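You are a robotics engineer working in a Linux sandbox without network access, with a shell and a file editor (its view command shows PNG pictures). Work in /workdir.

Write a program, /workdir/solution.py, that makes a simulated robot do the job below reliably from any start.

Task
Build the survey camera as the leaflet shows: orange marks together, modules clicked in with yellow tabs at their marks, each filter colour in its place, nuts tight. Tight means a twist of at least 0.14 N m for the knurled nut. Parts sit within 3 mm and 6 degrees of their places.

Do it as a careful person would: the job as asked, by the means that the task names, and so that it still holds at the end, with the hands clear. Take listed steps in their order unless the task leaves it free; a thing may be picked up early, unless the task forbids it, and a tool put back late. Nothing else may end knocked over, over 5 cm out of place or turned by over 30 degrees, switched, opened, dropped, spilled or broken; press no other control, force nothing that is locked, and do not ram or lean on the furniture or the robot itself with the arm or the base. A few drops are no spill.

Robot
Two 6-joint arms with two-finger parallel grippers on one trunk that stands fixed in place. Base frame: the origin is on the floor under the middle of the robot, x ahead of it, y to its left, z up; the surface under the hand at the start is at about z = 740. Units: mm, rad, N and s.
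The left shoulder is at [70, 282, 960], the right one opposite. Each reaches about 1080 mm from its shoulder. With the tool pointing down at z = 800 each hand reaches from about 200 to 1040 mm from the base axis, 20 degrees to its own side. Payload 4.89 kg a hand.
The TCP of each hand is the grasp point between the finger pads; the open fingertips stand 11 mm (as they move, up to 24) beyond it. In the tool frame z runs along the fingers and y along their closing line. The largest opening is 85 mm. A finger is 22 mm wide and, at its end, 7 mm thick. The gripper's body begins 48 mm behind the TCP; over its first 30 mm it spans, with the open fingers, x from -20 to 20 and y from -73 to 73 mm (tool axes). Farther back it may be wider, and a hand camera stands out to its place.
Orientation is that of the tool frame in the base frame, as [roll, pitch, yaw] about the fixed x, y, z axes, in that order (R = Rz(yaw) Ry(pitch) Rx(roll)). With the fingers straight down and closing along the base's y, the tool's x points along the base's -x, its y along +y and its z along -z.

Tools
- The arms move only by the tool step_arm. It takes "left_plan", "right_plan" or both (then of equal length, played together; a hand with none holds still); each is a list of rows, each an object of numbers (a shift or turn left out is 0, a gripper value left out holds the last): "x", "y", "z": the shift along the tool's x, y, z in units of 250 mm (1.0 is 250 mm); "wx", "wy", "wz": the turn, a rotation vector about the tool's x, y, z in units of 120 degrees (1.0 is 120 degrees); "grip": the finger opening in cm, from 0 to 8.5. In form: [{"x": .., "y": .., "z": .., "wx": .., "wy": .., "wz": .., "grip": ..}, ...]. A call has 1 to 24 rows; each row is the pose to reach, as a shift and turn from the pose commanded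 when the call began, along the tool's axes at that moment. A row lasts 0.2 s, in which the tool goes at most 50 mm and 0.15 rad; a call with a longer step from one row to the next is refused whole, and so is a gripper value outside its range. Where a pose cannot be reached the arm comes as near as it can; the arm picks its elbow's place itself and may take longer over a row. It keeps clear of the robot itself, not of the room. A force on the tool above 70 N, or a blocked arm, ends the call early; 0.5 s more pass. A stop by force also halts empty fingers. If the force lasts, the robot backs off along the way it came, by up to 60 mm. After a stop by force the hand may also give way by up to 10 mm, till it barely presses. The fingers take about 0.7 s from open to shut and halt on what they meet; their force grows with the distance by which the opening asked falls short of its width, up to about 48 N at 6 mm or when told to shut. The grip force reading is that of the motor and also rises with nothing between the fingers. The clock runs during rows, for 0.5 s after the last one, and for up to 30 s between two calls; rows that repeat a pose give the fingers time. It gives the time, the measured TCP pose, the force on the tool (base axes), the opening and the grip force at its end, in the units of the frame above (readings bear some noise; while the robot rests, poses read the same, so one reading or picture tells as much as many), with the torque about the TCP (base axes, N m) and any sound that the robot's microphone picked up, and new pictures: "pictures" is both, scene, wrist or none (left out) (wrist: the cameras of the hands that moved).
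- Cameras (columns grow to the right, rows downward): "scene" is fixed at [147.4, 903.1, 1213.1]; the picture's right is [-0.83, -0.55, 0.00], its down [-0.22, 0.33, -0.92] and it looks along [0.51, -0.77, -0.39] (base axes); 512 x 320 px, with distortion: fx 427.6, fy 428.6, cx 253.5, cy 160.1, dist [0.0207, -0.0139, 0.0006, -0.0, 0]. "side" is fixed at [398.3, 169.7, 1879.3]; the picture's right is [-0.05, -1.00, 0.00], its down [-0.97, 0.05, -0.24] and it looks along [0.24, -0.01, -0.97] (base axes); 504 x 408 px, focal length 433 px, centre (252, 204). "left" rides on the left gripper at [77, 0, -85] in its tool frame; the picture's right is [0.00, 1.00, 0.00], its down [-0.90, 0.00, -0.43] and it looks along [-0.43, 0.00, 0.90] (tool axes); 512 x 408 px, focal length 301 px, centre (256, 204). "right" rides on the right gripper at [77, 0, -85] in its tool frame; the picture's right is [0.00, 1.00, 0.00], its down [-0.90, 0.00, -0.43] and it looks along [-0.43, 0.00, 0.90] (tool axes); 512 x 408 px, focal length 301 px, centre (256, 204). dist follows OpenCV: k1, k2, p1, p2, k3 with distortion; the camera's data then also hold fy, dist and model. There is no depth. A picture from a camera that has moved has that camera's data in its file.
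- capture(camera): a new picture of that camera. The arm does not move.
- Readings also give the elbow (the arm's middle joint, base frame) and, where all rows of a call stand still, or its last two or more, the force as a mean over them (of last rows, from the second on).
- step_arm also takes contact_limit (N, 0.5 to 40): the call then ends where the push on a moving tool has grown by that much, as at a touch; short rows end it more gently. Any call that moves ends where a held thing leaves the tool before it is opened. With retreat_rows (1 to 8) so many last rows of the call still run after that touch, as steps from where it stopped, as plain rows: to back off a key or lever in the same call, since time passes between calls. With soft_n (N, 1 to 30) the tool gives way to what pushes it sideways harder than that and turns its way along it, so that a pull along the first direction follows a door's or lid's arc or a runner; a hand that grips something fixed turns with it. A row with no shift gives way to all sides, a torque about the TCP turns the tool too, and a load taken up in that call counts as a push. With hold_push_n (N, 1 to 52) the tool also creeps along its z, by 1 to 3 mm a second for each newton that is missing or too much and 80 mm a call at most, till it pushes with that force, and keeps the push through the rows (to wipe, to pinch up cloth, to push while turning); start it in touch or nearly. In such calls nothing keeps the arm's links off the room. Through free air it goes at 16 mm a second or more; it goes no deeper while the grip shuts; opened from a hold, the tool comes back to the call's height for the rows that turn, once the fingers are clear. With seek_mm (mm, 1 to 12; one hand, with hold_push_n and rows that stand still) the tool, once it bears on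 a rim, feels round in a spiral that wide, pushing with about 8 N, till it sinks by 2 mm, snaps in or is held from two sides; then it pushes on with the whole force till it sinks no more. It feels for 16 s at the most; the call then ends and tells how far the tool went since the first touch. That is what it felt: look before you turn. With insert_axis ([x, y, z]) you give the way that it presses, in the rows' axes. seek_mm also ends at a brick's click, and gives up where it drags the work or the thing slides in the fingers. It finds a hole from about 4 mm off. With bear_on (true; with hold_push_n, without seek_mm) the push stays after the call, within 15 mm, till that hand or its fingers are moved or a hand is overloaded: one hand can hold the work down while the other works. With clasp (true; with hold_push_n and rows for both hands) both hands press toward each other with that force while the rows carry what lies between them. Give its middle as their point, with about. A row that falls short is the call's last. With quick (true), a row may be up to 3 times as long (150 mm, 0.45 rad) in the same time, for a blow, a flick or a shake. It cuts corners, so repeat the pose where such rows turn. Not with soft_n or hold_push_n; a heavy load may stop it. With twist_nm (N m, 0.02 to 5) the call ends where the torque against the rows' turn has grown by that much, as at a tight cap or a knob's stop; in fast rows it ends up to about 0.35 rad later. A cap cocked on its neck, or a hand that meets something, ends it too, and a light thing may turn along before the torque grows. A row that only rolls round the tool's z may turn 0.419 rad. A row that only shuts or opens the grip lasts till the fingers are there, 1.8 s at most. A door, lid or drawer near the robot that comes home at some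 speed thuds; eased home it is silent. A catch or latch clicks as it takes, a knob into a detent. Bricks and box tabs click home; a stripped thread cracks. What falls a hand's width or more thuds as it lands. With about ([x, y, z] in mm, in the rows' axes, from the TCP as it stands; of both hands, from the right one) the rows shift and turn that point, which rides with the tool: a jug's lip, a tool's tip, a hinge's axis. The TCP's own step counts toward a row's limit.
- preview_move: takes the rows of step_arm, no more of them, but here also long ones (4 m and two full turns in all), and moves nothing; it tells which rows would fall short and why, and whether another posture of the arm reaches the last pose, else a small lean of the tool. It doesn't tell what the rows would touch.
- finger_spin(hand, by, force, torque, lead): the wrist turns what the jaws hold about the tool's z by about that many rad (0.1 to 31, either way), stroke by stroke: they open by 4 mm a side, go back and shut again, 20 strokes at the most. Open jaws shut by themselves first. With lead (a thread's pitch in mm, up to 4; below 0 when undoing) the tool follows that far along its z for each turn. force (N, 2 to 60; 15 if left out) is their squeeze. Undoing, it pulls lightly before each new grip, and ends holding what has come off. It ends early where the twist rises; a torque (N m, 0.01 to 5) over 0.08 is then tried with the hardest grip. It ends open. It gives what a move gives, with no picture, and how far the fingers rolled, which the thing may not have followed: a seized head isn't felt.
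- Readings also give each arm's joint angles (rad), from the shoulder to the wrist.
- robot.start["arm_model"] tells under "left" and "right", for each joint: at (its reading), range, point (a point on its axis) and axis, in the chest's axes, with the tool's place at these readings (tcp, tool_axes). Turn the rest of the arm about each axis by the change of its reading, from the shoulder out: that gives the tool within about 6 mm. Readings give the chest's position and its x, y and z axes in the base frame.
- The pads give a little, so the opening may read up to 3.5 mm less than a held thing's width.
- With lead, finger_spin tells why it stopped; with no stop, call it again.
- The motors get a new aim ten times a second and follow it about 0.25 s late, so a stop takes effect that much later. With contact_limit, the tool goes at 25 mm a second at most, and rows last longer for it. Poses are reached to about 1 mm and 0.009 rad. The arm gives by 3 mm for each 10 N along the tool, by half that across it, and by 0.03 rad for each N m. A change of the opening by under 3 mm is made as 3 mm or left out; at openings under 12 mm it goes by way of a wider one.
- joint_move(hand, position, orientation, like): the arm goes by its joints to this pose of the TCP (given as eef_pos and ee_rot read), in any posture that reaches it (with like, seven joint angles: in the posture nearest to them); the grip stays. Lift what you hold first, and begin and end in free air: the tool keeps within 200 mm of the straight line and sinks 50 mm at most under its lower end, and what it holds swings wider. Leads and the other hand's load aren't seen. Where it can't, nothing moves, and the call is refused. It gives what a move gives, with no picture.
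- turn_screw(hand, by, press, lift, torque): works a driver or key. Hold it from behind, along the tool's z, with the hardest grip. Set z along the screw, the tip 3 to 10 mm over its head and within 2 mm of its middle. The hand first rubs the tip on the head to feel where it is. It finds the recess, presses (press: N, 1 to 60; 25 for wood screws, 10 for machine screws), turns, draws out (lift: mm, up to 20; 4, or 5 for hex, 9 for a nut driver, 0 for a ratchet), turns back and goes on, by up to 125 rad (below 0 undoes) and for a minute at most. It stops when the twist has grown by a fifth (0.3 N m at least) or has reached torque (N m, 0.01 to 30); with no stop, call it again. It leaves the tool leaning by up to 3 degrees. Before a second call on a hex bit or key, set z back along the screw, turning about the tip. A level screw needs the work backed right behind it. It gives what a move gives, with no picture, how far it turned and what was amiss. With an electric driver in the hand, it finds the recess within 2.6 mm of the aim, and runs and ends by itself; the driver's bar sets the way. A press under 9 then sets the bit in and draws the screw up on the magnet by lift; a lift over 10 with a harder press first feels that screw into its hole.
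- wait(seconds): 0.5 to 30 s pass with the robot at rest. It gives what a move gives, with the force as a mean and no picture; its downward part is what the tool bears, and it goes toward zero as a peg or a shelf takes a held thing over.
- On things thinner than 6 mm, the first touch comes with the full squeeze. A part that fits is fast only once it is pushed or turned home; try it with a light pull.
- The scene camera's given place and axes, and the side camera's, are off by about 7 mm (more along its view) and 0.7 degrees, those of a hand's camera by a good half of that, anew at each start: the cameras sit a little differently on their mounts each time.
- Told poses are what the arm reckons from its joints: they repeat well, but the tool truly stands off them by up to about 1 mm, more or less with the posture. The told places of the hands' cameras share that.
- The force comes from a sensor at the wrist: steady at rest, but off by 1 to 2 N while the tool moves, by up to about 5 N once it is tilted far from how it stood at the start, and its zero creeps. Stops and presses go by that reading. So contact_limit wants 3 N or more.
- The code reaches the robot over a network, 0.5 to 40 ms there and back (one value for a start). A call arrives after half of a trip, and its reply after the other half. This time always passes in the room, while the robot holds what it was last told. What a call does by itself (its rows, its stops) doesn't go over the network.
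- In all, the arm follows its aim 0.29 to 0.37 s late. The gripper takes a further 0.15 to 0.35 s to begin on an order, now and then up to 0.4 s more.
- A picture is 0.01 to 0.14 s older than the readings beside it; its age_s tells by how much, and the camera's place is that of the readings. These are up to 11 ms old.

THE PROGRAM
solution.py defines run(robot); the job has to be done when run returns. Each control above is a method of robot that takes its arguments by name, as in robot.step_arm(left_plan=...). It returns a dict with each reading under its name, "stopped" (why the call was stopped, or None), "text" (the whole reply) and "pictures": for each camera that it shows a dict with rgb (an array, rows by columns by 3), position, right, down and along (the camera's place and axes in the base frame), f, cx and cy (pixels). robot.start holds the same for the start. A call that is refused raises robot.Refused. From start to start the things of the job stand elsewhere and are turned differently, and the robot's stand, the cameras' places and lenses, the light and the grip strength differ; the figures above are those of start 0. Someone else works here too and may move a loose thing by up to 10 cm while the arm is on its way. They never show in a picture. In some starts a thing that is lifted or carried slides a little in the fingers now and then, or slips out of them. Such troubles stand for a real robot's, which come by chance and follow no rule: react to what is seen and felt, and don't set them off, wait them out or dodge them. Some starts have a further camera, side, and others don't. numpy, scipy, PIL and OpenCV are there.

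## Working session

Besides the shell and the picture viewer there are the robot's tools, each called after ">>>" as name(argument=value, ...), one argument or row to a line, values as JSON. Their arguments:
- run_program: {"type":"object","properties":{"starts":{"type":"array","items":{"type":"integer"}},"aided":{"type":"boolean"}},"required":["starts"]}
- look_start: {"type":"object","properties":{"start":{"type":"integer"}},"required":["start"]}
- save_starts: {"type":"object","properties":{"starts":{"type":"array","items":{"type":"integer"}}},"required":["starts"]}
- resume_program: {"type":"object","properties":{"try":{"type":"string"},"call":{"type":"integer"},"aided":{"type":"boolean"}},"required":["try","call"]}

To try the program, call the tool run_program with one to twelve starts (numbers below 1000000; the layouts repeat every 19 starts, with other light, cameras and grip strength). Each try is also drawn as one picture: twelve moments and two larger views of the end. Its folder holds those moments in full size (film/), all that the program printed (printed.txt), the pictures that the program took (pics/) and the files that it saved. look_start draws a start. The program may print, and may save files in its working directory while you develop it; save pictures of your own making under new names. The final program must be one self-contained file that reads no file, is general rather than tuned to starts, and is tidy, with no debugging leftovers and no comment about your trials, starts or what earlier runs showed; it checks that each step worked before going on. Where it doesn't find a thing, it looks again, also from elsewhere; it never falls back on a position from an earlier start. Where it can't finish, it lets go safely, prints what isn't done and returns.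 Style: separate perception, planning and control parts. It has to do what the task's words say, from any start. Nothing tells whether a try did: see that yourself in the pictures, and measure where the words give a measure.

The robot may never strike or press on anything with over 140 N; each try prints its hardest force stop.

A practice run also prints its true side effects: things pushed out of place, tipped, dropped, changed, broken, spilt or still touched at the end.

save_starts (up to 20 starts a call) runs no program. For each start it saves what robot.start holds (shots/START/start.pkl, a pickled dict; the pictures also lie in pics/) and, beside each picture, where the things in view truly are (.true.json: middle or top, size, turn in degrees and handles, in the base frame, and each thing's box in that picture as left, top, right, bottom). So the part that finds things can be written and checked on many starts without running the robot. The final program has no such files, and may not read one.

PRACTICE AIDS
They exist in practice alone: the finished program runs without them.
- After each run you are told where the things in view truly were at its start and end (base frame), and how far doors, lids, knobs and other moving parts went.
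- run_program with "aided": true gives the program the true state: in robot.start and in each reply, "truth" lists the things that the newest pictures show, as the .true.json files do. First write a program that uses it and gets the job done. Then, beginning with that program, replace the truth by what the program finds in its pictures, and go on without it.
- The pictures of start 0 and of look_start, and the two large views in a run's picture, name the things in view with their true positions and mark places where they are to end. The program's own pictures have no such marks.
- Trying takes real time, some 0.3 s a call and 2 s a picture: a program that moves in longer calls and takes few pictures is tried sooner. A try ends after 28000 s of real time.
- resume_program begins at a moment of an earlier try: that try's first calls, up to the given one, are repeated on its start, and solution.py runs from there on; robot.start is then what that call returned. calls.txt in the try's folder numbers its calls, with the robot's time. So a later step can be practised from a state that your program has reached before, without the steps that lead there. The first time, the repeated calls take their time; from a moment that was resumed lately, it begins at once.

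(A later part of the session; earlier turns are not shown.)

View /workdir/v/a.png

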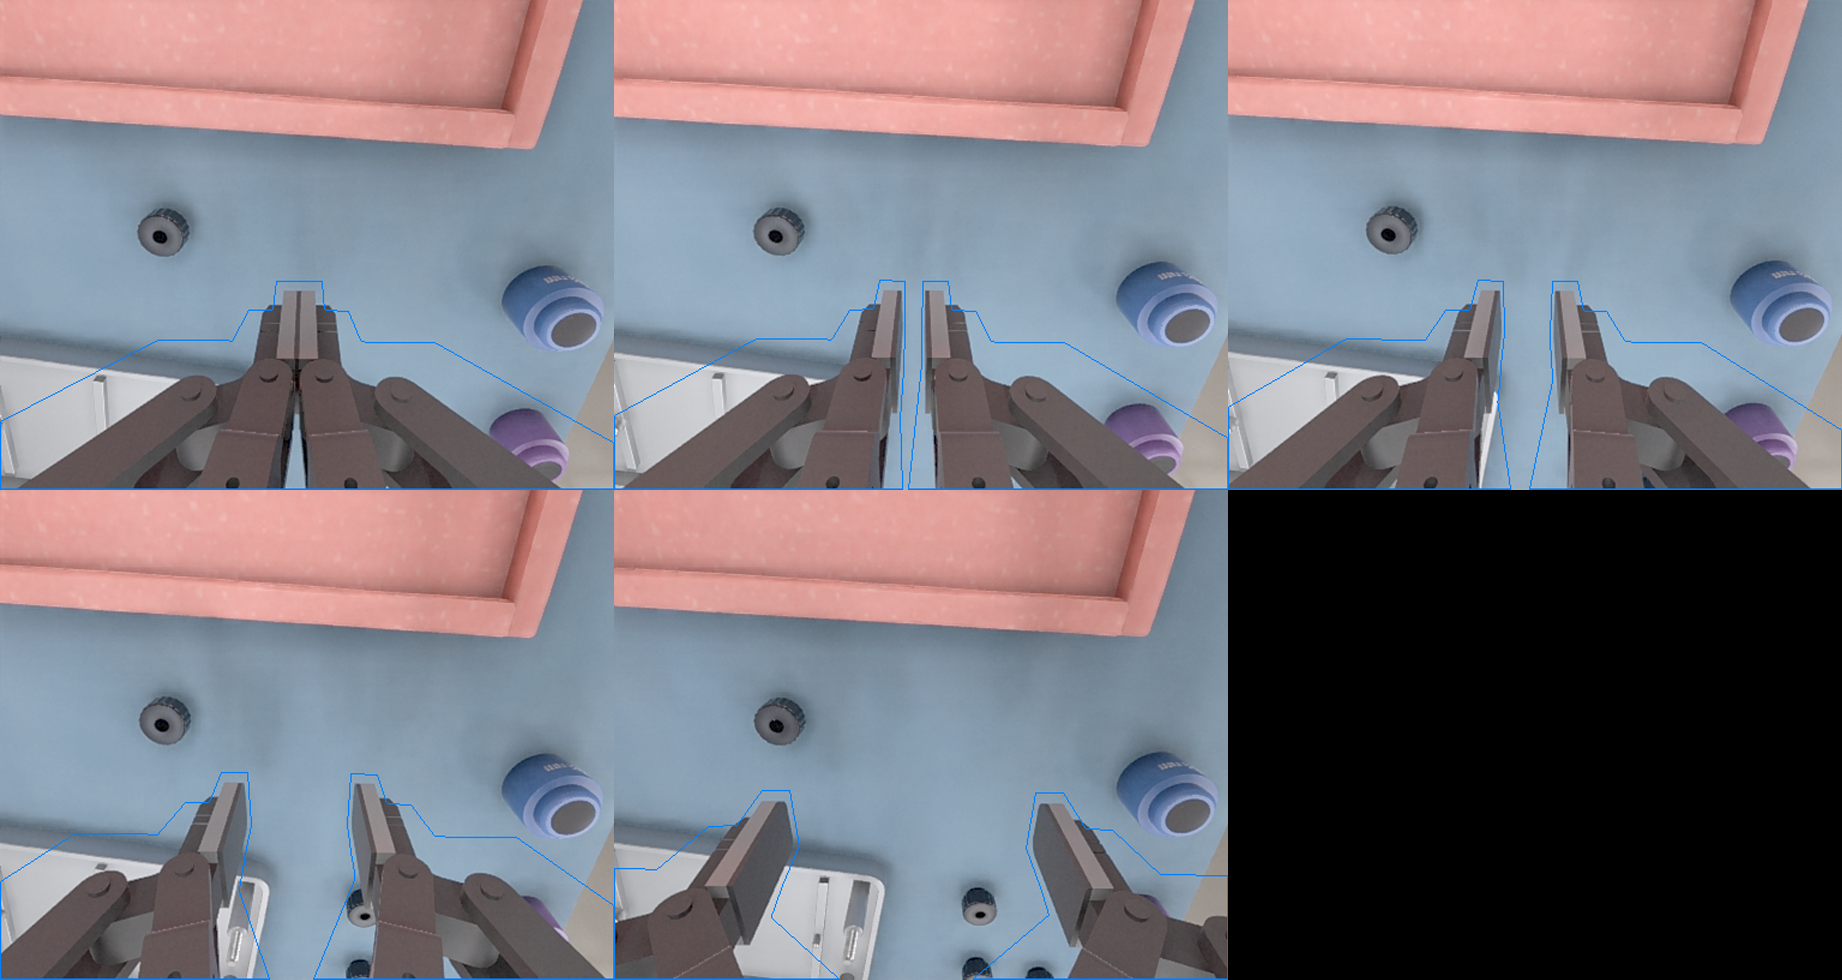

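```bash
cd /workdir; ls; ls src dev runs; cat src/a_geometry.py src/b_models.py
```

```text
dev
pics
runs
shots
solution.py
src
start0
v
dev:
base.py
board.npy
calL.npy
calR.npy
chas.npy
cover.npy
g1.py
g2.py
g3.py
g4.py
geo.py
ld.py
lib.py
m0.pkl
mont.py
t1.py

runs:
002_start0
003_start8
004_start0
005_start0
006_start0

src:
a_geometry.py
b_models.py
c_fit.py
"""Builds the survey camera: board, six modules, six filter cups, cover, four nuts.

Lengths are in mm, angles in rad and forces in N. Poses are 4 x 4 matrices. A part's own frame
has its origin in the middle of its underside and z up; on chassis, board and cover, x runs
along the length and the orange mark lies at negative x and y.
"""
import itertools
from dataclasses import dataclass, field

import cv2
import numpy as np
from scipy import ndimage
from scipy.spatial.transform import Rotation

# ======================================================================================
# Geometry
# ======================================================================================

UP = np.array([0.0, 0.0, 1.0])


def wrap(angle):
    return (angle + np.pi) % (2 * np.pi) - np.pi


def direction(angle):
    return np.array([np.cos(angle), np.sin(angle)])


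def make_pose(position=(0, 0, 0), rotation=None):
    pose = np.eye(4)
    pose[:3, 3] = position
    if rotation is not None:
        pose[:3, :3] = rotation
    return pose


def turn(rotvec):
    return cv2.Rodrigues(np.array(rotvec, float))[0]


def flat_pose(x, y, z=0.0, yaw=0.0):
    return make_pose((x, y, z), turn(UP * yaw))


def shifted(pose, shift):
    return make_pose(pose[:3, 3] + shift, pose[:3, :3])


def raised(pose, height):
    return shifted(pose, UP * height)


def inverse(pose):
    return make_pose(-pose[:3, :3].T @ pose[:3, 3], pose[:3, :3].T)


def apply(pose, points):
    return np.asarray(points, float) @ pose[:3, :3].T + pose[:3, 3]


def yaw_of(pose):
    return float(np.arctan2(pose[1, 0], pose[0, 0]))


def lean_of(pose):
    """The angle between a part's z and the vertical."""
    return float(np.arccos(np.clip(pose[2, 2], -1, 1)))


def rotvec_between(a, b):
    """The turn from pose a to pose b, in the axes of a."""
    return Rotation.from_matrix(a[:3, :3].T @ b[:3, :3]).as_rotvec()


def apart(a, b):
    """The level distance between two poses."""
    return float(np.linalg.norm(a[:2, 3] - b[:2, 3]))


def tool_pose(position, heading, tilt=0.0):
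    """Fingers down, the camera looking toward heading; a tilt swings the tips that way too."""
    return make_pose(position, turn(UP * heading) @ turn((0, -tilt, 0)) @ np.diag([-1.0, 1.0, -1.0]))


def heading_of(tool):
    return float(np.arctan2(-tool[0, 1], tool[1, 1]))


def tip_reach(gap):
    """How far the fingertips stand beyond the TCP at this opening."""
    return np.sqrt(57.0 ** 2 - (gap / 2 - 5.5) ** 2) - 32.6


# ======================================================================================
# The kit: dimensions, the leaflet's plan, and the edges by which each part is recognised
# ======================================================================================

BENCH_Z = 740.0
TRAY_FLOOR = 8.0
SOCKETS = [(x, y) for y in (25.0, -25.0) for x in (-46.0, 0.0, 46.0)]
FILTER_ORDER = ['green', 'red', 'white', 'blue', 'yellow', 'purple']  # as SOCKETS
STUDS = [(-71.0, -41.0), (71.0, 41.0), (-71.0, 41.0), (71.0, -41.0)]
STUD_TOP = 46.0
TAB_ANGLE = np.radians(200)
BOARD_SEAT = 7.0       # heights over the chassis' underside
COVER_SEAT = 12.0
NUT_SEAT = 37.0
MODULE_SEAT = 2.0      # heights over the board's underside
CUP_SEAT = 6.0

# How the colour changes on crossing an edge outward, as weights of red, green and blue.
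ANY = (0.0, 0.0, 0.0)
BRIGHTER = (0.58, 0.58, 0.58)
DARKER = (-0.58, -0.58, -0.58)
BLUER = (0.0, 0.3, 0.95)
REDDER = (0.97, 0.2, 0.0)
LESS_WHITE = (0.0, -0.7, -0.7)
LESS_YELLOW = (-0.3, -0.8, 0.5)


def circle(x, y, radius, count=24, hole=False):
    """An outline: level points with their outward normals."""
    normals = direction(np.arange(count) * 2 * np.pi / count).T
    return np.array([x, y]) + radius * normals, -normals if hole else normals


def rectangle(length, width, corner=0.0, spacing=6.0, corner_count=0, x=0.0, hole=False):
    points, normals = [], []
    for side in range(4):
        out, half = (length / 2, width / 2) if side % 2 == 0 else (width / 2, length / 2)
        count = max(1, round(2 * (half - corner) / spacing))
        along = ((np.arange(count) + 0.5) / count * 2 - 1) * (half - corner)
        arc = direction((np.arange(corner_count) + 0.5) / max(corner_count, 1) * np.pi / 2).T
        spin = turn(UP * side * np.pi / 2)[:2, :2].T
        points += [np.c_[np.full(count, out), along] @ spin,
                   ([out - corner, half - corner] + corner * arc) @ spin]
        normals += [np.tile([1.0, 0.0], (count, 1)) @ spin, arc @ spin]
    return np.vstack(points) + [x, 0], np.vstack(normals) * (-1 if hole else 1)


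def rim(outline, low, high, eye, colour, only=None):
    """Edge samples (point, tangent, normal, colour) of an upright wall seen from eye: its foot
    where it faces the eye, else its top. only keeps the 'near' or the 'far' ones."""
    points, normals = outline
    near = np.sum((eye[:2] - points) * normals, axis=1) > 0
    zero = np.zeros(len(points))
    rows = np.c_[points, np.where(near, low, high), -normals[:, 1], normals[:, 0], zero,
                 normals, zero, np.tile(colour, (len(points), 1))]
    return rows if only is None else rows[near == (only == 'near')]


def flanks(x, y, radius, low, high, eye, colour, count=5):
    """Edge samples of the two straight sides of an upright cylinder."""
    offset = eye[:2] - (x, y)
    distance = np.linalg.norm(offset)
    if distance < 0.2 * abs(eye[2]) + radius:
        return np.empty((0, 12))
    bearing, spread = np.arctan2(offset[1], offset[0]), np.arccos(radius / distance)
    normals = direction(bearing + np.array([-spread, spread])).T
    return np.array([[*((x, y) + radius * n), z, *UP, *n, 0, *colour]
                     for n in normals for z in np.linspace(low, high, count)])


def clear_of(rows, cylinders, eye, either_side=False):
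    """The samples that no upright cylinder (x, y, radius, low, high) hides or, with
    either_side, stands behind."""
    if len(cylinders) == 0 or len(rows) == 0:
        return rows
    cylinders = np.asarray(cylinders, float)
    ray = eye - rows[:, :3]
    slope = (ray[:, :2] / ray[:, 2:])[:, None]
    offset = rows[:, None, :2] - cylinders[:, :2]
    low, high = cylinders[:, 3] - rows[:, 2:3], cylinders[:, 4] - rows[:, 2:3]
    if not either_side:
        low = np.maximum(low, 0.0)
    rise = -np.sum(offset * slope, axis=2) / (np.sum(slope ** 2, axis=2) + 1e-9)
    rise = np.minimum(np.maximum(rise, low), high)
    hit = (np.linalg.norm(offset + rise[..., None] * slope, axis=2) < cylinders[:, 2]) & (high > low)
    return rows[~hit.any(axis=1)]


POSTS = [(x, y, r, 0, top) for x, y in STUDS for r, top in ((5.0, 35.0), (3.2, STUD_TOP + 0.5))]
CONNECTOR = [(x, 0, 5.0, 2, 13.4) for x in np.linspace(-20, 20, 9)]
HANDLE = [(x, 0, 9.0, 25, 37.5) for x in np.linspace(-19, 19, 7)]
LENS_BLOCK = [(0, y, 7.3, 8, 20) for y in (-4, 0, 4)]


def chassis_rim_edges(eye):
    rows = [rim(rectangle(166, 106, 10, 5, 3), 11.7, 11.7, eye, DARKER),
            rim(rectangle(160.2, 100.2, 15, 6, hole=True), 11.7, 11.7, eye, DARKER, 'near')]
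    return np.vstack([clear_of(np.vstack(rows), POSTS, eye)]
                     + [flanks(x, y, 4.5, 14, 30, eye, ANY) for x, y in STUDS])


def chassis_edges(eye):
    ribs = [rim(rectangle(4.2, 79.5, spacing=8, x=x), 6.8, 6.8, eye, DARKER, 'near') for x in (-52, 0, 52)]
    return np.vstack([chassis_rim_edges(eye), clear_of(np.vstack(ribs), POSTS, eye)])


def board_edges(eye):
    rows = [rim(rectangle(128, 86, 4, 5), 0.3, 2, eye, REDDER)]
    for x, y in SOCKETS:
        rows += [rim(circle(x, y, 16.0), 2, 5.7, eye, BLUER),
                 rim(circle(x, y, 13.3, hole=True), 2, 5.7, eye, BLUER)]
    return np.vstack([clear_of(np.vstack(rows), CONNECTOR, eye),
                      rim(rectangle(47.8, 7.9, spacing=3), 13.5, 13.5, eye, DARKER)])


def module_edges(eye):
    tab = apply(flat_pose(0, 0, 0, TAB_ANGLE), (13.0, 0, 0))
    base = np.vstack([rim(circle(0, 0, 12.6, 36), 0.3, 7.7, eye, BRIGHTER)])
    block = rim(rectangle(13.1, 20.8, 6.5, 2.5, 4), 19.4, 19.4, eye, BRIGHTER, 'far')
    points, normals = rectangle(2.0, 6.4, spacing=1.6, x=12.8)
    spin = turn(UP * TAB_ANGLE)[:2, :2].T
    marker = rim((points @ spin, normals @ spin), 5.9, 8.3, eye, LESS_YELLOW)
    return np.vstack([clear_of(base, LENS_BLOCK + [(tab[0], tab[1], 3.4, 5, 8.5)], eye, True),
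                      clear_of(block, [(0, 0, 13.2, 0, 8.2)], eye, True),
                      clear_of(marker, LENS_BLOCK + [(0, 0, 11.5, 0, 8)], eye)])


def cup_edges(eye):
    body = np.vstack([rim(circle(0, 0, 15.8, 32), 0.3, 18.3, eye, ANY),
                      rim(circle(0, 0, 15.8, 32), 18.3, 18.3, eye, DARKER, 'near')])
    return np.vstack([clear_of(body, [(0, 0, 12.8, 19, 24)], eye),
                      rim(circle(0, 0, 8.35), 24.5, 24.5, eye, BRIGHTER),
                      flanks(0, 0, 15.7, 4, 15, eye, ANY, 3)])


def cover_edges(eye):
    rows = [rim(rectangle(166.2, 106.2, 10.2, 6, 2), 25, 25, eye, LESS_WHITE)]
    rows += [rim(circle(x, y, 13.0, hole=True), 25, 25, eye, LESS_WHITE) for x, y in SOCKETS]
    rows += [rim(circle(x, y, 2.8, 8, hole=True), 25, 25, eye, LESS_WHITE) for x, y in STUDS]
    return clear_of(np.vstack(rows), HANDLE, eye)


def nut_edges(eye):
    return np.vstack([rim(circle(0, 0, 8.7, 28), 3.4, 10.9, eye, BRIGHTER),
                      rim(circle(0, 0, 2.75, 8), 11.7, 11.7, eye, BRIGHTER)])


@dataclass(frozen=True)
class Grip:
    """Where the fingers take a part: x, y and the height of their tips in its frame, the
    heading of the tool in that frame, the width there and the room left to each finger."""
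    x: float
    y: float
    tips: float
    heading: float
    width: float
    room: float


@dataclass(frozen=True)
class Kind:
    name: str
    edges: object
    height: float
    radius: float
    grips: tuple
    round: bool = False


CHASSIS = Kind('chassis', chassis_edges, STUD_TOP, 95.0,
               tuple(Grip(s * 81.5, 0, 5.6, np.pi / 2, 3.0, 6.0) for s in (-1, 1))
               + tuple(Grip(26 * t, s * 51.5, 5.6, 0, 3.0, 6.0) for s in (-1, 1) for t in (-1, 1)))
BOARD = Kind('board', board_edges, 14.0, 76.0,
             (Grip(0, 0, 7.0, 0, 8.0, 7.0), Grip(0, 0, 7.0, np.pi / 2, 48.0, 6.0)))
MODULE = Kind('module', module_edges, 20.0, 13.5, (Grip(0, 0, 9.5, np.pi / 2, 13.5, 7.0),))
CUP = Kind('filter cup', cup_edges, 24.0, 16.0, (Grip(0, 0, 10.0, 0, 31.5, 6.0),), True)
COVER = Kind('cover', cover_edges, 37.0, 95.0,
             (Grip(0, 0, 27.0, 0, 14.0, 7.0), Grip(0, 0, 27.0, np.pi / 2, 50.0, 6.0)))
NUT = Kind('nut', nut_edges, 12.0, 9.0, (Grip(0, 0, 3.0, 0, 17.0, 6.0),), True)
```

```bash
cd /workdir; cat src/c_fit.py; cat dev/lib.py dev/ld.py dev/base.py dev/mont.py; cat solution.py
```

```text
# ======================================================================================
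# Perception: pictures, and fitting a part's edges to them
# ======================================================================================

CAMERA_ON_TOOL = make_pose((77, 0, -85), turn((0, -np.arcsin(0.43), 0)) @ turn(UP * np.pi / 2))


def nudge(change):
    """The small motion given by three shifts and a rotation vector."""
    return make_pose(change[:3], turn(change[3:]))


class View:
    """A picture of a hand camera. mount is how the camera truly sits, from its told place."""

    def __init__(self, picture, gap, mount):
        self.rgb = np.asarray(picture['rgb'], np.float32)
        self.focal = float(picture['f'])
        self.centre = np.array([picture['cx'], picture['cy']], float)
        axes = np.column_stack([picture[key] for key in ('right', 'down', 'along')])
        self.told = make_pose(picture['position'], Rotation.from_matrix(axes).as_matrix())
        self.tool = self.told @ inverse(CAMERA_ON_TOOL)
        self.gap = gap
        self.hidden = np.zeros(self.rgb.shape[:2], np.uint8)
        self.set_mount(mount)
        self._hide_fingers()

    def set_mount(self, mount):
        self.pose = self.told @ mount
        self.eye = self.pose[:3, 3]

    def project(self, points, pose=None):
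        pose = self.pose if pose is None else pose
        local = (points - pose[:3, 3]) @ pose[:3, :3]
        return self.centre + self.focal * local[..., :2] / np.maximum(local[..., 2:], 1.0)

    def ground(self, pixels, z):
        """Where the rays through these pixels meet the level z."""
        plane = (np.asarray(pixels, float) - self.centre) / self.focal
        rays = np.concatenate([plane, np.ones_like(plane[..., :1])], axis=-1) @ self.pose[:3, :3].T
        return self.eye + rays * (z - self.eye[2]) / np.minimum(rays[..., 2:], -1e-3)

    def sample(self, pixels, image=None):
        pixels = np.asarray(pixels, np.float32)
        grid = pixels.reshape(len(pixels), -1, 2)
        image = self.rgb if image is None else image
        values = cv2.remap(image, grid, None, cv2.INTER_LINEAR, borderMode=cv2.BORDER_REPLICATE)
        return values.reshape(pixels.shape[:-1] + image.shape[2:])

    def shows(self, pixels, hidden=None):
        hidden = self.hidden if hidden is None else hidden
        size = np.array(hidden.shape[::-1])
        index = np.clip(np.round(pixels), 0, size - 1).astype(int)
        return np.all((pixels > 3) & (pixels < size - 4), axis=-1) & (hidden[index[..., 1], index[..., 0]] == 0)

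    def paint(self, mask, points):
        """Marks the convex hull of these points of the room in a mask."""
        hull = cv2.convexHull(np.round(self.project(points)).astype(np.int32))
        cv2.fillConvexPoly(mask, hull, 1)

    def _hide_fingers(self):
        inner, tip = self.gap / 2 - 1.0, tip_reach(self.gap)
        sections = [(12.0, inner, inner + 9.5, tip + 1.2), (12.0, inner, inner + 9.5, tip - 17),
                    (12.5, inner, inner + 17, tip - 18), (15.0, inner, inner + 19, tip - 37),
                    (20.5, inner, inner + 36, tip - 42), (20.5, 0.0, 75.0, -62.0)]
        for side in (-1, 1):
            corners = [[(s * half, side * y, z) for s in (-1, 1) for y in (near, far)]
                       for half, near, far, z in sections]
            for lower, upper in zip(corners, corners[1:]):
                self.paint(self.hidden, apply(self.tool, lower + upper))


@dataclass
class Match:
    """Edge samples of a part, and the edges found for them in one view."""
    view: View
    points: np.ndarray
    pixels: np.ndarray
    normals: np.ndarray
    found: np.ndarray

    def misfit(self, pose, camera=None):
        return np.sum((self.view.project(apply(pose, self.points), camera) - self.pixels) * self.normals, axis=1)


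def match_edges(view, edges, pose, reach, hidden=None):
    """Searches reach pixels to either side of each edge sample for the picture's edge."""
    rows = edges(apply(inverse(pose), view.eye))
    pixels = view.project(apply(pose, rows[:, :3]))
    keep = view.shows(pixels, hidden)
    rows, pixels = rows[keep], pixels[keep]
    if len(rows) == 0:
        return Match(view, rows[:, :3], pixels, pixels, np.zeros(0, bool))
    along, outward = (view.project(apply(pose, rows[:, :3] + 0.1 * rows[:, k:k + 3])) - pixels for k in (3, 6))
    along /= np.linalg.norm(along, axis=1, keepdims=True) + 1e-12
    normals = np.c_[along[:, 1], -along[:, 0]]
    normals *= np.where(np.sum(normals * outward, axis=1) < 0, -1, 1)[:, None]

    step, border = 0.5, 4
    count = int(np.ceil(reach / step)) + border
    offsets = np.arange(-count, count + 1) * step
    line = pixels[:, None] + offsets[:, None] * normals[:, None]
    profile = sum(view.sample(line + k * along[:, None]) for k in (-1, 0, 1)) / 3
    slope = ndimage.gaussian_filter1d(profile, 1.3, axis=1, order=1) / step
    strength = np.where(rows[:, 9:].any(axis=1)[:, None], np.einsum('nsc,nc->ns', slope, rows[:, 9:]),
                        np.linalg.norm(slope, axis=2))
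    before, here, after = (strength[:, border + k:len(offsets) - border + k] for k in (-1, 0, 1))
    offsets = offsets[border:-border]
    peaks = np.where((here >= before) & (here > after), here, 0) * np.exp(-(offsets / reach) ** 2)
    best = (np.arange(len(rows)), peaks.argmax(axis=1))
    curve = np.minimum(before[best] - 2 * here[best] + after[best], -1e-6)
    offset = offsets[best[1]] + step * np.clip(0.5 * (before[best] - after[best]) / curve, -1, 1)
    found = (peaks[best] > 0) & (here[best] > 2.5 + 0.02 * profile.mean(axis=(1, 2)))
    return Match(view, rows[:, :3], pixels + offset[:, None] * normals, normals, found)


def robust_step(misfit, spread, scale):
    """The change of parameters that best removes misfit(change), sparing outliers.
    spread tells how far each parameter may be expected to change."""
    spread = np.asarray(spread, float)
    change = np.zeros(len(spread))
    base = misfit(change)
    probes = np.diag(spread * 1e-3)
    slopes = np.column_stack([(misfit(probe) - base) * 1e3 for probe in probes])
    for _ in range(6):
        weights = 1 / (1 + ((base + slopes @ change) / scale) ** 2) ** 2
        weighted = slopes.T * weights
        change = -np.linalg.solve(weighted @ slopes + np.eye(len(spread)) * scale ** 2, weighted @ base)
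    return change * spread


@dataclass
class Fit:
    """A part's pose, the share of its edges that were found there, and how many were in view."""
    pose: np.ndarray
    score: float
    count: int


SLIDE = (5, 5, 0, 0, 0, 0)            # what a fit may change, along and about the part's axes
SLIDE_TURN = (5, 5, 0, 0, 0, 0.2)
LEVEL = (5, 5, 3, 0, 0, 0.2)
FREE = (5, 5, 3, 0.05, 0.05, 0.2)


def fit_pose(views, edges, pose, freedom=SLIDE_TURN, reaches=(6, 4, 2.5, 2), hidden=None):
    free = np.flatnonzero(freedom)
    basis = np.eye(6)[free]
    for reach in reaches:
        matches = [match_edges(view, edges, pose, reach, hidden) for view in views]
        if sum(m.found.sum() for m in matches) < 6:
            return Fit(pose, 0.0, sum(len(m.found) for m in matches))

        def misfit(change):
            moved = pose @ nudge(change @ basis)
            return np.concatenate([m.misfit(moved)[m.found] for m in matches])

        pose = pose @ nudge(robust_step(misfit, np.take(freedom, free), max(0.8, 0.45 * reach)) @ basis)
    agree = np.concatenate([m.found & (np.abs(m.misfit(pose)) < 0.8) for m in matches])
    return Fit(pose, float(agree.mean()), len(agree))


def fit_mount(views, edges, pose, mount):
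    """Finds the camera's mount and a level part's pose together, from views all round the part."""
    spread = np.r_[4, 4, 4, 0.01, 0.01, 0.01, 10, 10, 5, 0.2]
    for reach in (12, 8, 5, 3, 2, 2):
        matches = [match_edges(view, edges, pose, reach) for view in views]

        def moved(change):
            return mount @ nudge(change[:6]), pose @ flat_pose(*change[6:])

        def misfit(change):
            camera, part = moved(change)
            return np.concatenate([m.misfit(part, m.view.told @ camera)[m.found] for m in matches])

        mount, pose = moved(robust_step(misfit, spread, max(0.8, 0.45 * reach)))
        for view in views:
            view.set_mount(mount)
    scores = [np.mean(m.found & (np.abs(m.misfit(pose)) < 0.8)) if len(m.found) else 0.0 for m in matches]
    return mount, Fit(pose, float(min(scores)), sum(len(m.found) for m in matches))

import glob,pickle,sys,os
for _f in sorted(glob.glob('/workdir/src/[a-y]_*.py')): exec(compile(open(_f).read(),_f,'exec'))
from mont import mont
from ld import load
def overlay(view,items,scale=3,hidden=None,crop=True,gamma=.7,pad=10):
    im=cv2.resize((255*(view.rgb[...,::-1]/255.)**gamma).astype('u1'),None,fx=scale,fy=scale,interpolation=cv2.INTER_CUBIC);A=[]
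    h=view.hidden if hidden is None else hidden
    cs,_=cv2.findContours(cv2.resize(h,None,fx=scale,fy=scale,interpolation=cv2.INTER_NEAREST),cv2.RETR_LIST,cv2.CHAIN_APPROX_SIMPLE);cv2.drawContours(im,cs,-1,(255,128,0),1)
    for edges,pose in items:
        m=match_edges(view,edges,pose,2,hidden);ok=m.found&(abs(m.misfit(pose))<.8)
        for u,o in zip(view.project(apply(pose,m.points)),ok):
            cv2.circle(im,tuple(((u+.5)*scale).astype(int).tolist()),1,(0,255,0) if o else (0,0,255),-1);A.append(u)
    if crop and A:
        lo=np.maximum((np.min(A,0)-pad)*scale,0).astype(int);hi=((np.max(A,0)+pad)*scale).astype(int);im=im[lo[1]:hi[1],lo[0]:hi[0]]
    return im
def show(m): return np.r_[m[:3,3],Rotation.from_matrix(m[:3,:3]).as_rotvec()*1000].round(2)
def sp(m): return np.r_[m[:3,3],np.degrees(yaw_of(m)),np.degrees(lean_of(m))].round(2)
np.set_printoptions(suppress=True,linewidth=200)
import pickle,glob,cv2,numpy as np
from mont import mont
def load(run,name): return [pickle.load(open(f,'rb')) for f in sorted(glob.glob(f'/workdir/runs/{run}*/{name}*.pkl'))]
def proj(p,P):
    d=np.asarray(P,float)-p['position'];z=d@p['along']
    return np.stack([p['cx']+p['f']*(d@p['right'])/z,p['cy']+p['f']*(d@p['down'])/z],-1)
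def crop(p,P,r,scale,gamma=1):
    u,v=proj(p,P);im=cv2.getRectSubPix(np.ascontiguousarray(p['rgb'][...,::-1]),(2*r,2*r),(float(u),float(v)))
    im=cv2.resize(im,None,fx=scale,fy=scale,interpolation=cv2.INTER_CUBIC)
    return (255*(im/255.)**gamma).astype('u1')
import numpy as np, cv2, pickle, json
from scipy.spatial.transform import Rotation as Rot
CAM_P=np.array([77.,0,-85]); 
def rz(a): return Rot.from_euler('z',a).as_matrix()
def ry(a): return Rot.from_euler('y',a).as_matrix()
def rx(a): return Rot.from_euler('x',a).as_matrix()
DOWN=np.diag([-1.,1,-1])
def down(yaw=0,pitch=0): return rz(yaw)@ry(pitch)@DOWN
class Arm:
    def __init__(s,robot,hand,state):
        s.r=robot;s.h=hand;s.st=state; s.sync()
    def meas(s):
        d=s.st['last']; return np.array(d[s.h+'_eef_pos'],float),Rot.from_euler('xyz',d[s.h+'_ee_rot']).as_matrix()
    def sync(s): s.p,s.R=s.meas()
    def row(s,p,R,grip=None):
        d=s.R.T@(np.asarray(p)-s.p)/250; w=Rot.from_matrix(s.R.T@R).as_rotvec()/np.radians(120)
        r=dict(x=d[0],y=d[1],z=d[2],wx=w[0],wy=w[1],wz=w[2])
        if grip is not None: r['grip']=grip/10
        return {k:float(v) for k,v in r.items()}
    def move(s,p=None,R=None,grip=None,step=45,hold=0,**kw):
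        p=s.p if p is None else np.asarray(p,float); R=s.R if R is None else R
        w=Rot.from_matrix(s.R.T@R).as_rotvec()
        n=max(1,int(np.ceil(np.linalg.norm(p-s.p)/step)),int(np.ceil(np.linalg.norm(w)/0.14)))
        P=[(s.p+(p-s.p)*k/n,s.R@Rot.from_rotvec(w*k/n).as_matrix()) for k in range(1,n+1)]+[(p,R)]*hold
        while P:
            c,P=P[:24],P[24:]
            d=s.r.step_arm(**{s.h+'_plan':[s.row(a,b,grip) for a,b in c]},**kw)
            s.st['last']=d; s.p,s.R=c[-1]
            if d['stopped']:
                print('stopped',d['stopped']); s.sync(); break
        return d
    def look(s,target,dist,R,name=None,**kw):
        al=R@np.array([-0.4307,0,0.9025]); c=np.asarray(target)-al*dist
        s.move(c-R@CAM_P,R,hold=1,**kw)
        return s.snap(name)
    def snap(s,name=None):
        d=s.r.capture(camera=s.h)
        pic=d['pictures'][s.h]
        if name: pickle.dump(dict(pic=pic,truth=d.get('truth'),read={k:v for k,v in s.st['last'].items() if k not in('pictures',)}),open(name+'.pkl','wb'))
        return pic
import sys,cv2,numpy as np
def mont(files,out,cols=3,scale=1.0,labels=None):
    ims=[cv2.imread(f) if isinstance(f,str) else f for f in files]
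    ims=[cv2.resize(i,None,fx=scale,fy=scale,interpolation=cv2.INTER_CUBIC if scale>1 else cv2.INTER_AREA) for i in ims]
    h=max(i.shape[0] for i in ims);w=max(i.shape[1] for i in ims)
    rows=(len(ims)+cols-1)//cols
    M=np.zeros((rows*h,cols*w,3),np.uint8)
    for k,i in enumerate(ims):
        r,c=divmod(k,cols);M[r*h:r*h+i.shape[0],c*w:c*w+i.shape[1]]=i
        if labels: cv2.putText(M,str(labels[k]),(c*w+3,r*h+14),0,0.5,(0,255,255),1)
    cv2.imwrite(out,M)
if __name__=='__main__':
    import os
    fs=sys.argv[4:]
    mont(fs,sys.argv[1],int(sys.argv[2]),float(sys.argv[3]),[f[-28:] for f in fs])
import numpy as np, cv2, pickle, json
from scipy.spatial.transform import Rotation as Rot
CAM_P=np.array([77.,0,-85]); 
def rz(a): return Rot.from_euler('z',a).as_matrix()
def ry(a): return Rot.from_euler('y',a).as_matrix()
def rx(a): return Rot.from_euler('x',a).as_matrix()
DOWN=np.diag([-1.,1,-1])
def down(yaw=0,pitch=0): return rz(yaw)@ry(pitch)@DOWN
class Arm:
    def __init__(s,robot,hand,state):
        s.r=robot;s.h=hand;s.st=state; s.sync()
    def meas(s):
        d=s.st['last']; return np.array(d[s.h+'_eef_pos'],float),Rot.from_euler('xyz',d[s.h+'_ee_rot']).as_matrix()
    def sync(s): s.p,s.R=s.meas()
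    def row(s,p,R,grip=None):
        d=s.R.T@(np.asarray(p)-s.p)/250; w=Rot.from_matrix(s.R.T@R).as_rotvec()/np.radians(120)
        r=dict(x=d[0],y=d[1],z=d[2],wx=w[0],wy=w[1],wz=w[2])
        if grip is not None: r['grip']=grip/10
        return {k:float(v) for k,v in r.items()}
    def move(s,p=None,R=None,grip=None,step=45,hold=0,**kw):
        p=s.p if p is None else np.asarray(p,float); R=s.R if R is None else R
        w=Rot.from_matrix(s.R.T@R).as_rotvec()
        n=max(1,int(np.ceil(np.linalg.norm(p-s.p)/step)),int(np.ceil(np.linalg.norm(w)/0.14)))
        P=[(s.p+(p-s.p)*k/n,s.R@Rot.from_rotvec(w*k/n).as_matrix()) for k in range(1,n+1)]+[(p,R)]*hold
        while P:
            c,P=P[:24],P[24:]
            d=s.r.step_arm(**{s.h+'_plan':[s.row(a,b,grip) for a,b in c]},**kw)
            s.st['last']=d; s.p,s.R=c[-1]
            if d['stopped']:
                print('stopped',d['stopped']); s.sync(); break
        return d
    def look(s,target,dist,R,name=None,**kw):
        al=R@np.array([-0.4307,0,0.9025]); c=np.asarray(target)-al*dist
        s.move(c-R@CAM_P,R,hold=1,**kw)
        return s.snap(name)
    def snap(s,name=None):
        d=s.r.capture(camera=s.h)
        pic=d['pictures'][s.h]
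        if name: pickle.dump(dict(pic=pic,truth=d.get('truth'),read={k:v for k,v in s.st['last'].items() if k not in('pictures',)}),open(name+'.pkl','wb'))
        return pic
def err(A,p,R):
    q,Q=A.meas(); return (q-p).round(2),(Rot.from_matrix(Q@R.T).as_rotvec()*1000).round(1)
def brief(d,h): return {k.replace(h+'_',''):(v[:30] if isinstance(v,str) else v) for k,v in d.items() if (k.startswith(h) and 'joint' not in k and 'elbow' not in k) or not (k.startswith(('left','right','chest','stopped in')) or k in('text','pictures','truth'))}
def run(robot):
    st={'last':robot.start}
    L=Arm(robot,'left',st);Rr=Arm(robot,'right',st)
    Rr.move([600,-300,1000])
    p=np.array([750,100,850.]);R=down(0.5)
    L.move(p,R,hold=3)
    def show(t): print(t,*err(L,p,R),st['last']['left_joint angles'])
    show('0')
    for k in list(range(1,9))+list(range(7,-1,-1)):
        L.move(p+[.3*k,0,0],R,hold=1);show('x%.1f'%(.3*k))
    for k in list(range(1,9))+list(range(7,-1,-1)):
        L.move(p,down(.5+.002*k),hold=1);show('yaw%d'%(2*k))
    for k in range(6):
        L.move(p+np.random.randn(3)*10,down(.5+np.random.randn()*.1));L.move(p,R,hold=2);show('ret')
    for k in range(3):
        L.move(p+[0,0,20],R);L.move(p,R,step=2,hold=2);show('slow')
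    # chassis: pinch the near short wall and drag
    a=np.radians(170.3);c=np.array([783.35,124.42,0]);w=c+rz(a)@[81.5,0,0]
    R=down(a-np.pi/2)
    L.move(w+[0,0,850],R,grip=16,hold=2);L.move(w+[0,0,800],R,hold=1)
    d=L.move(w+[0,0,770],R,step=5,contact_limit=5);print(brief(d,'left'))
    d=L.move(grip=0,hold=3);print(brief(d,'left'));L.snap('pinch')
    d=L.move(L.p+[10,-70,0],step=8);print(brief(d,'left'));L.snap('pinch2')
    d=L.move(L.p+[0,0,10],step=3,hold=3);print(brief(d,'left'));L.snap('pinch3')
    d=L.move(L.p,rz(0.6)@R,hold=3);print(brief(d,'left'))
    d=L.move(L.p+[0,0,-10],step=3,hold=3);print(brief(d,'left'))
    d=L.move(grip=16,hold=3);L.move(L.p+[0,0,80])
```

View /workdir/start0/pics/000_side.png

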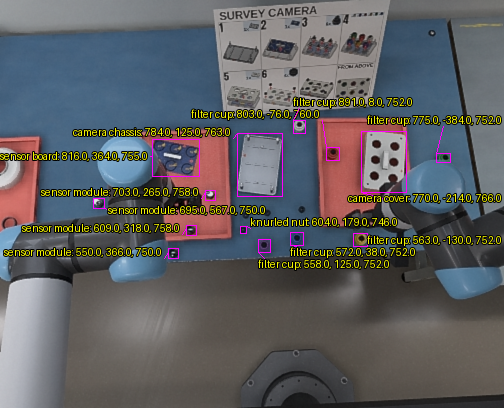

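View /workdir/start0/pics/000_scene.png

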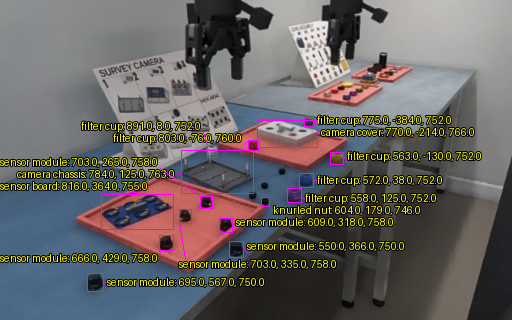

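```bash
cd /workdir; cat shots/0/pics/*side.true.json | head -c 5000; echo; ls shots/0 shots/0/pics; cat dev/t1.py; ls runs/004_start0 runs/002_start0
```

```text
{"time_s": 0.0, "things": [{"name": "camera chassis", "centre": [784.0, 125.0, 763.0], "size": [166.0, 106.0, 46.0], "yaw": 170.0, "tilt": 0, "foot_top_z": [740.0, 786.0], "box": [237, 133, 282, 196]}, {"name": "sensor board", "centre": [816.0, 364.0, 755.0], "size": [128.0, 86.0, 14.0], "yaw": 75.0, "tilt": 0, "foot_top_z": [748.0, 762.0], "box": [152, 139, 199, 176]}, {"name": "filter cup", "centre": [572.0, 38.0, 752.0], "size": [32.0, 32.0, 24.0], "yaw": -8.0, "tilt": 0, "foot_top_z": [740.0, 764.0], "box": [290, 232, 303, 245]}, {"name": "filter cup", "centre": [775.0, -384.0, 752.0], "size": [32.0, 32.0, 24.0], "yaw": 143.0, "tilt": 0, "foot_top_z": [740.0, 764.0], "box": [436, 153, 450, 162]}, {"name": "filter cup", "centre": [563.0, -130.0, 752.0], "size": [32.0, 32.0, 24.0], "yaw": 75.0, "tilt": 0, "foot_top_z": [740.0, 764.0], "box": [353, 233, 367, 246]}, {"name": "filter cup", "centre": [803.0, -76.0, 760.0], "size": [32.0, 32.0, 24.0], "yaw": 170.0, "tilt": 0, "foot_top_z": [748.0, 772.0], "box": [326, 147, 339, 160]}, {"name": "filter cup", "centre": [558.0, 125.0, 752.0], "size": [32.0, 32.0, 24.0], "yaw": -120.0, "tilt": 0, "foot_top_z": [740.0, 764.0], "box": [258, 239, 270, 252]}, {"name": "filter cup", "centre": [891.0, 8.0, 752.0], "size": [32.0, 32.0, 24.0], "yaw": -91.0, "tilt": 0, "foot_top_z": [740.0, 764.0], "box": [293, 120, 305, 133]}, {"name": "camera cover", "centre": [770.0, -214.0, 766.0], "size": [166.0, 106.0, 37.0], "yaw": -10.0, "tilt": 0, "foot_top_z": [748.0, 785.0], "box": [361, 131, 406, 192]}, {"name": "sensor module", "centre": [666.0, 429.0, 758.0], "size": [25.0, 25.0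, 20.0], "yaw": 168.0, "tilt": 0, "foot_top_z": [748.0, 768.0]}, {"name": "sensor module", "centre": [703.0, 335.0, 758.0], "size": [25.0, 25.0, 20.0], "yaw": -105.0, "tilt": 0, "foot_top_z": [748.0, 768.0]}, {"name": "sensor module", "centre": [703.0, 265.0, 758.0], "size": [25.0, 25.0, 20.0], "yaw": -30.0, "tilt": 0, "foot_top_z": [748.0, 768.0], "box": [205, 190, 215, 200]}, {"name": "sensor module", "centre": [695.0, 567.0, 750.0], "size": [25.0, 25.0, 20.0], "yaw": 143.0, "tilt": 0, "foot_top_z": [740.0, 760.0], "box": [93, 198, 104, 208]}, {"name": "sensor module", "centre": [550.0, 366.0, 750.0], "size": [25.0, 25.0, 20.0], "yaw": 128.0, "tilt": 0, "foot_top_z": [740.0, 760.0], "box": [168, 248, 178, 258]}, {"name": "sensor module", "centre": [609.0, 318.0, 758.0], "size": [25.0, 25.0, 20.0], "yaw": 118.0, "tilt": 0, "foot_top_z": [748.0, 768.0], "box": [186, 225, 196, 235]}, {"name": "knurled nut", "centre": [604.0, 179.0, 746.0], "size": [17.0, 17.0, 12.0], "yaw": 145.0, "tilt": 0, "foot_top_z": [740.0, 752.0], "box": [240, 226, 246, 233]}]}
shots/0:
pics
start.pkl

shots/0/pics:
000_left.json
000_left.png
000_left.true.json
000_right.json
000_right.png
000_right.true.json
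000_scene.json
000_scene.png
000_scene.true.json
000_side.json
000_side.png
000_side.true.json
from lib import *
import time
print(CAMERA_ON_TOOL.round(3))
M={}
for n,k,p,idx in(('board',BOARD,flat_pose(816,364,748,np.radians(75)),None),('cover',COVER,flat_pose(770,-214,748,np.radians(-10)),None),('chas',CHASSIS,flat_pose(784,125,740,np.radians(170)),None)):
  for idx in(range(10),(0,1,5,4,8),(1,5,4,8),(1,5,0,9)):
    D=load('004',n);V=[View(D[i]['pic'],85,np.eye(4)) for i in idx];t=time.time()
    m,f=fit_mount(V,k.edges,p,np.eye(4));print(n,show(m),sp(f.pose),round(f.score,2),round(time.time()-t,2));M.setdefault(n,m)
pickle.dump(M,open('m0.pkl','wb'))
for n,k,p,m in(('mod',MODULE,flat_pose(703,335,749.2,np.radians(-100)),'board'),('nut',NUT,flat_pose(604,179,741.2),'board'),('cup',CUP,flat_pose(563,-130,740.8),'cover'),('chas',CHASSIS,flat_pose(784,125,741.2,np.radians(170)),'board')):
    for d in load('004',n):
        f=fit_pose([View(d['pic'],85,M[m])],k.edges,p,SLIDE if k.round else SLIDE_TURN);print(n,sp(f.pose),round(f.score,2),f.count)
mont([overlay(View(d['pic'],g,M['board']),[],1,gamma=.5) for d,g in zip(load('005','grip'),(0,8.5,20,40,85))],'../v/a.png',3,1.2)
runs/002_start0:
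board.pkl
calls.txt
chassis.pkl
cover.pkl
cup.pkl
film
film.png
leaf0.pkl
leaf1.pkl
leaf2.pkl
leaf3.pkl
leaf4.pkl
leaf5.pkl
leaf6.pkl
mod.pkl
nut.pkl
pics
printed.txt
solution.py

runs/004_start0:
board00.pkl
board01.pkl
board02.pkl
board03.pkl
board04.pkl
board05.pkl
board06.pkl
board07.pkl
board08.pkl
board09.pkl
calls.txt
chas00.pkl
chas01.pkl
chas02.pkl
chas03.pkl
chas04.pkl
chas05.pkl
chas06.pkl
chas07.pkl
chas08.pkl
chas09.pkl
cover00.pkl
cover01.pkl
cover02.pkl
cover03.pkl
cover04.pkl
cover05.pkl
cover06.pkl
cover07.pkl
cover08.pkl
cover09.pkl
cup00.pkl
cup01.pkl
cup02.pkl
cup03.pkl
cup04.pkl
cup05.pkl
cup06.pkl
cup07.pkl
cup08.pkl
film
film.png
mod00.pkl
mod01.pkl
mod02.pkl
mod03.pkl
mod04.pkl
mod05.pkl
mod06.pkl
mod07.pkl
mod08.pkl
nut00.pkl
nut01.pkl
nut02.pkl
nut03.pkl
nut04.pkl
pics
printed.txt
solution.py
```

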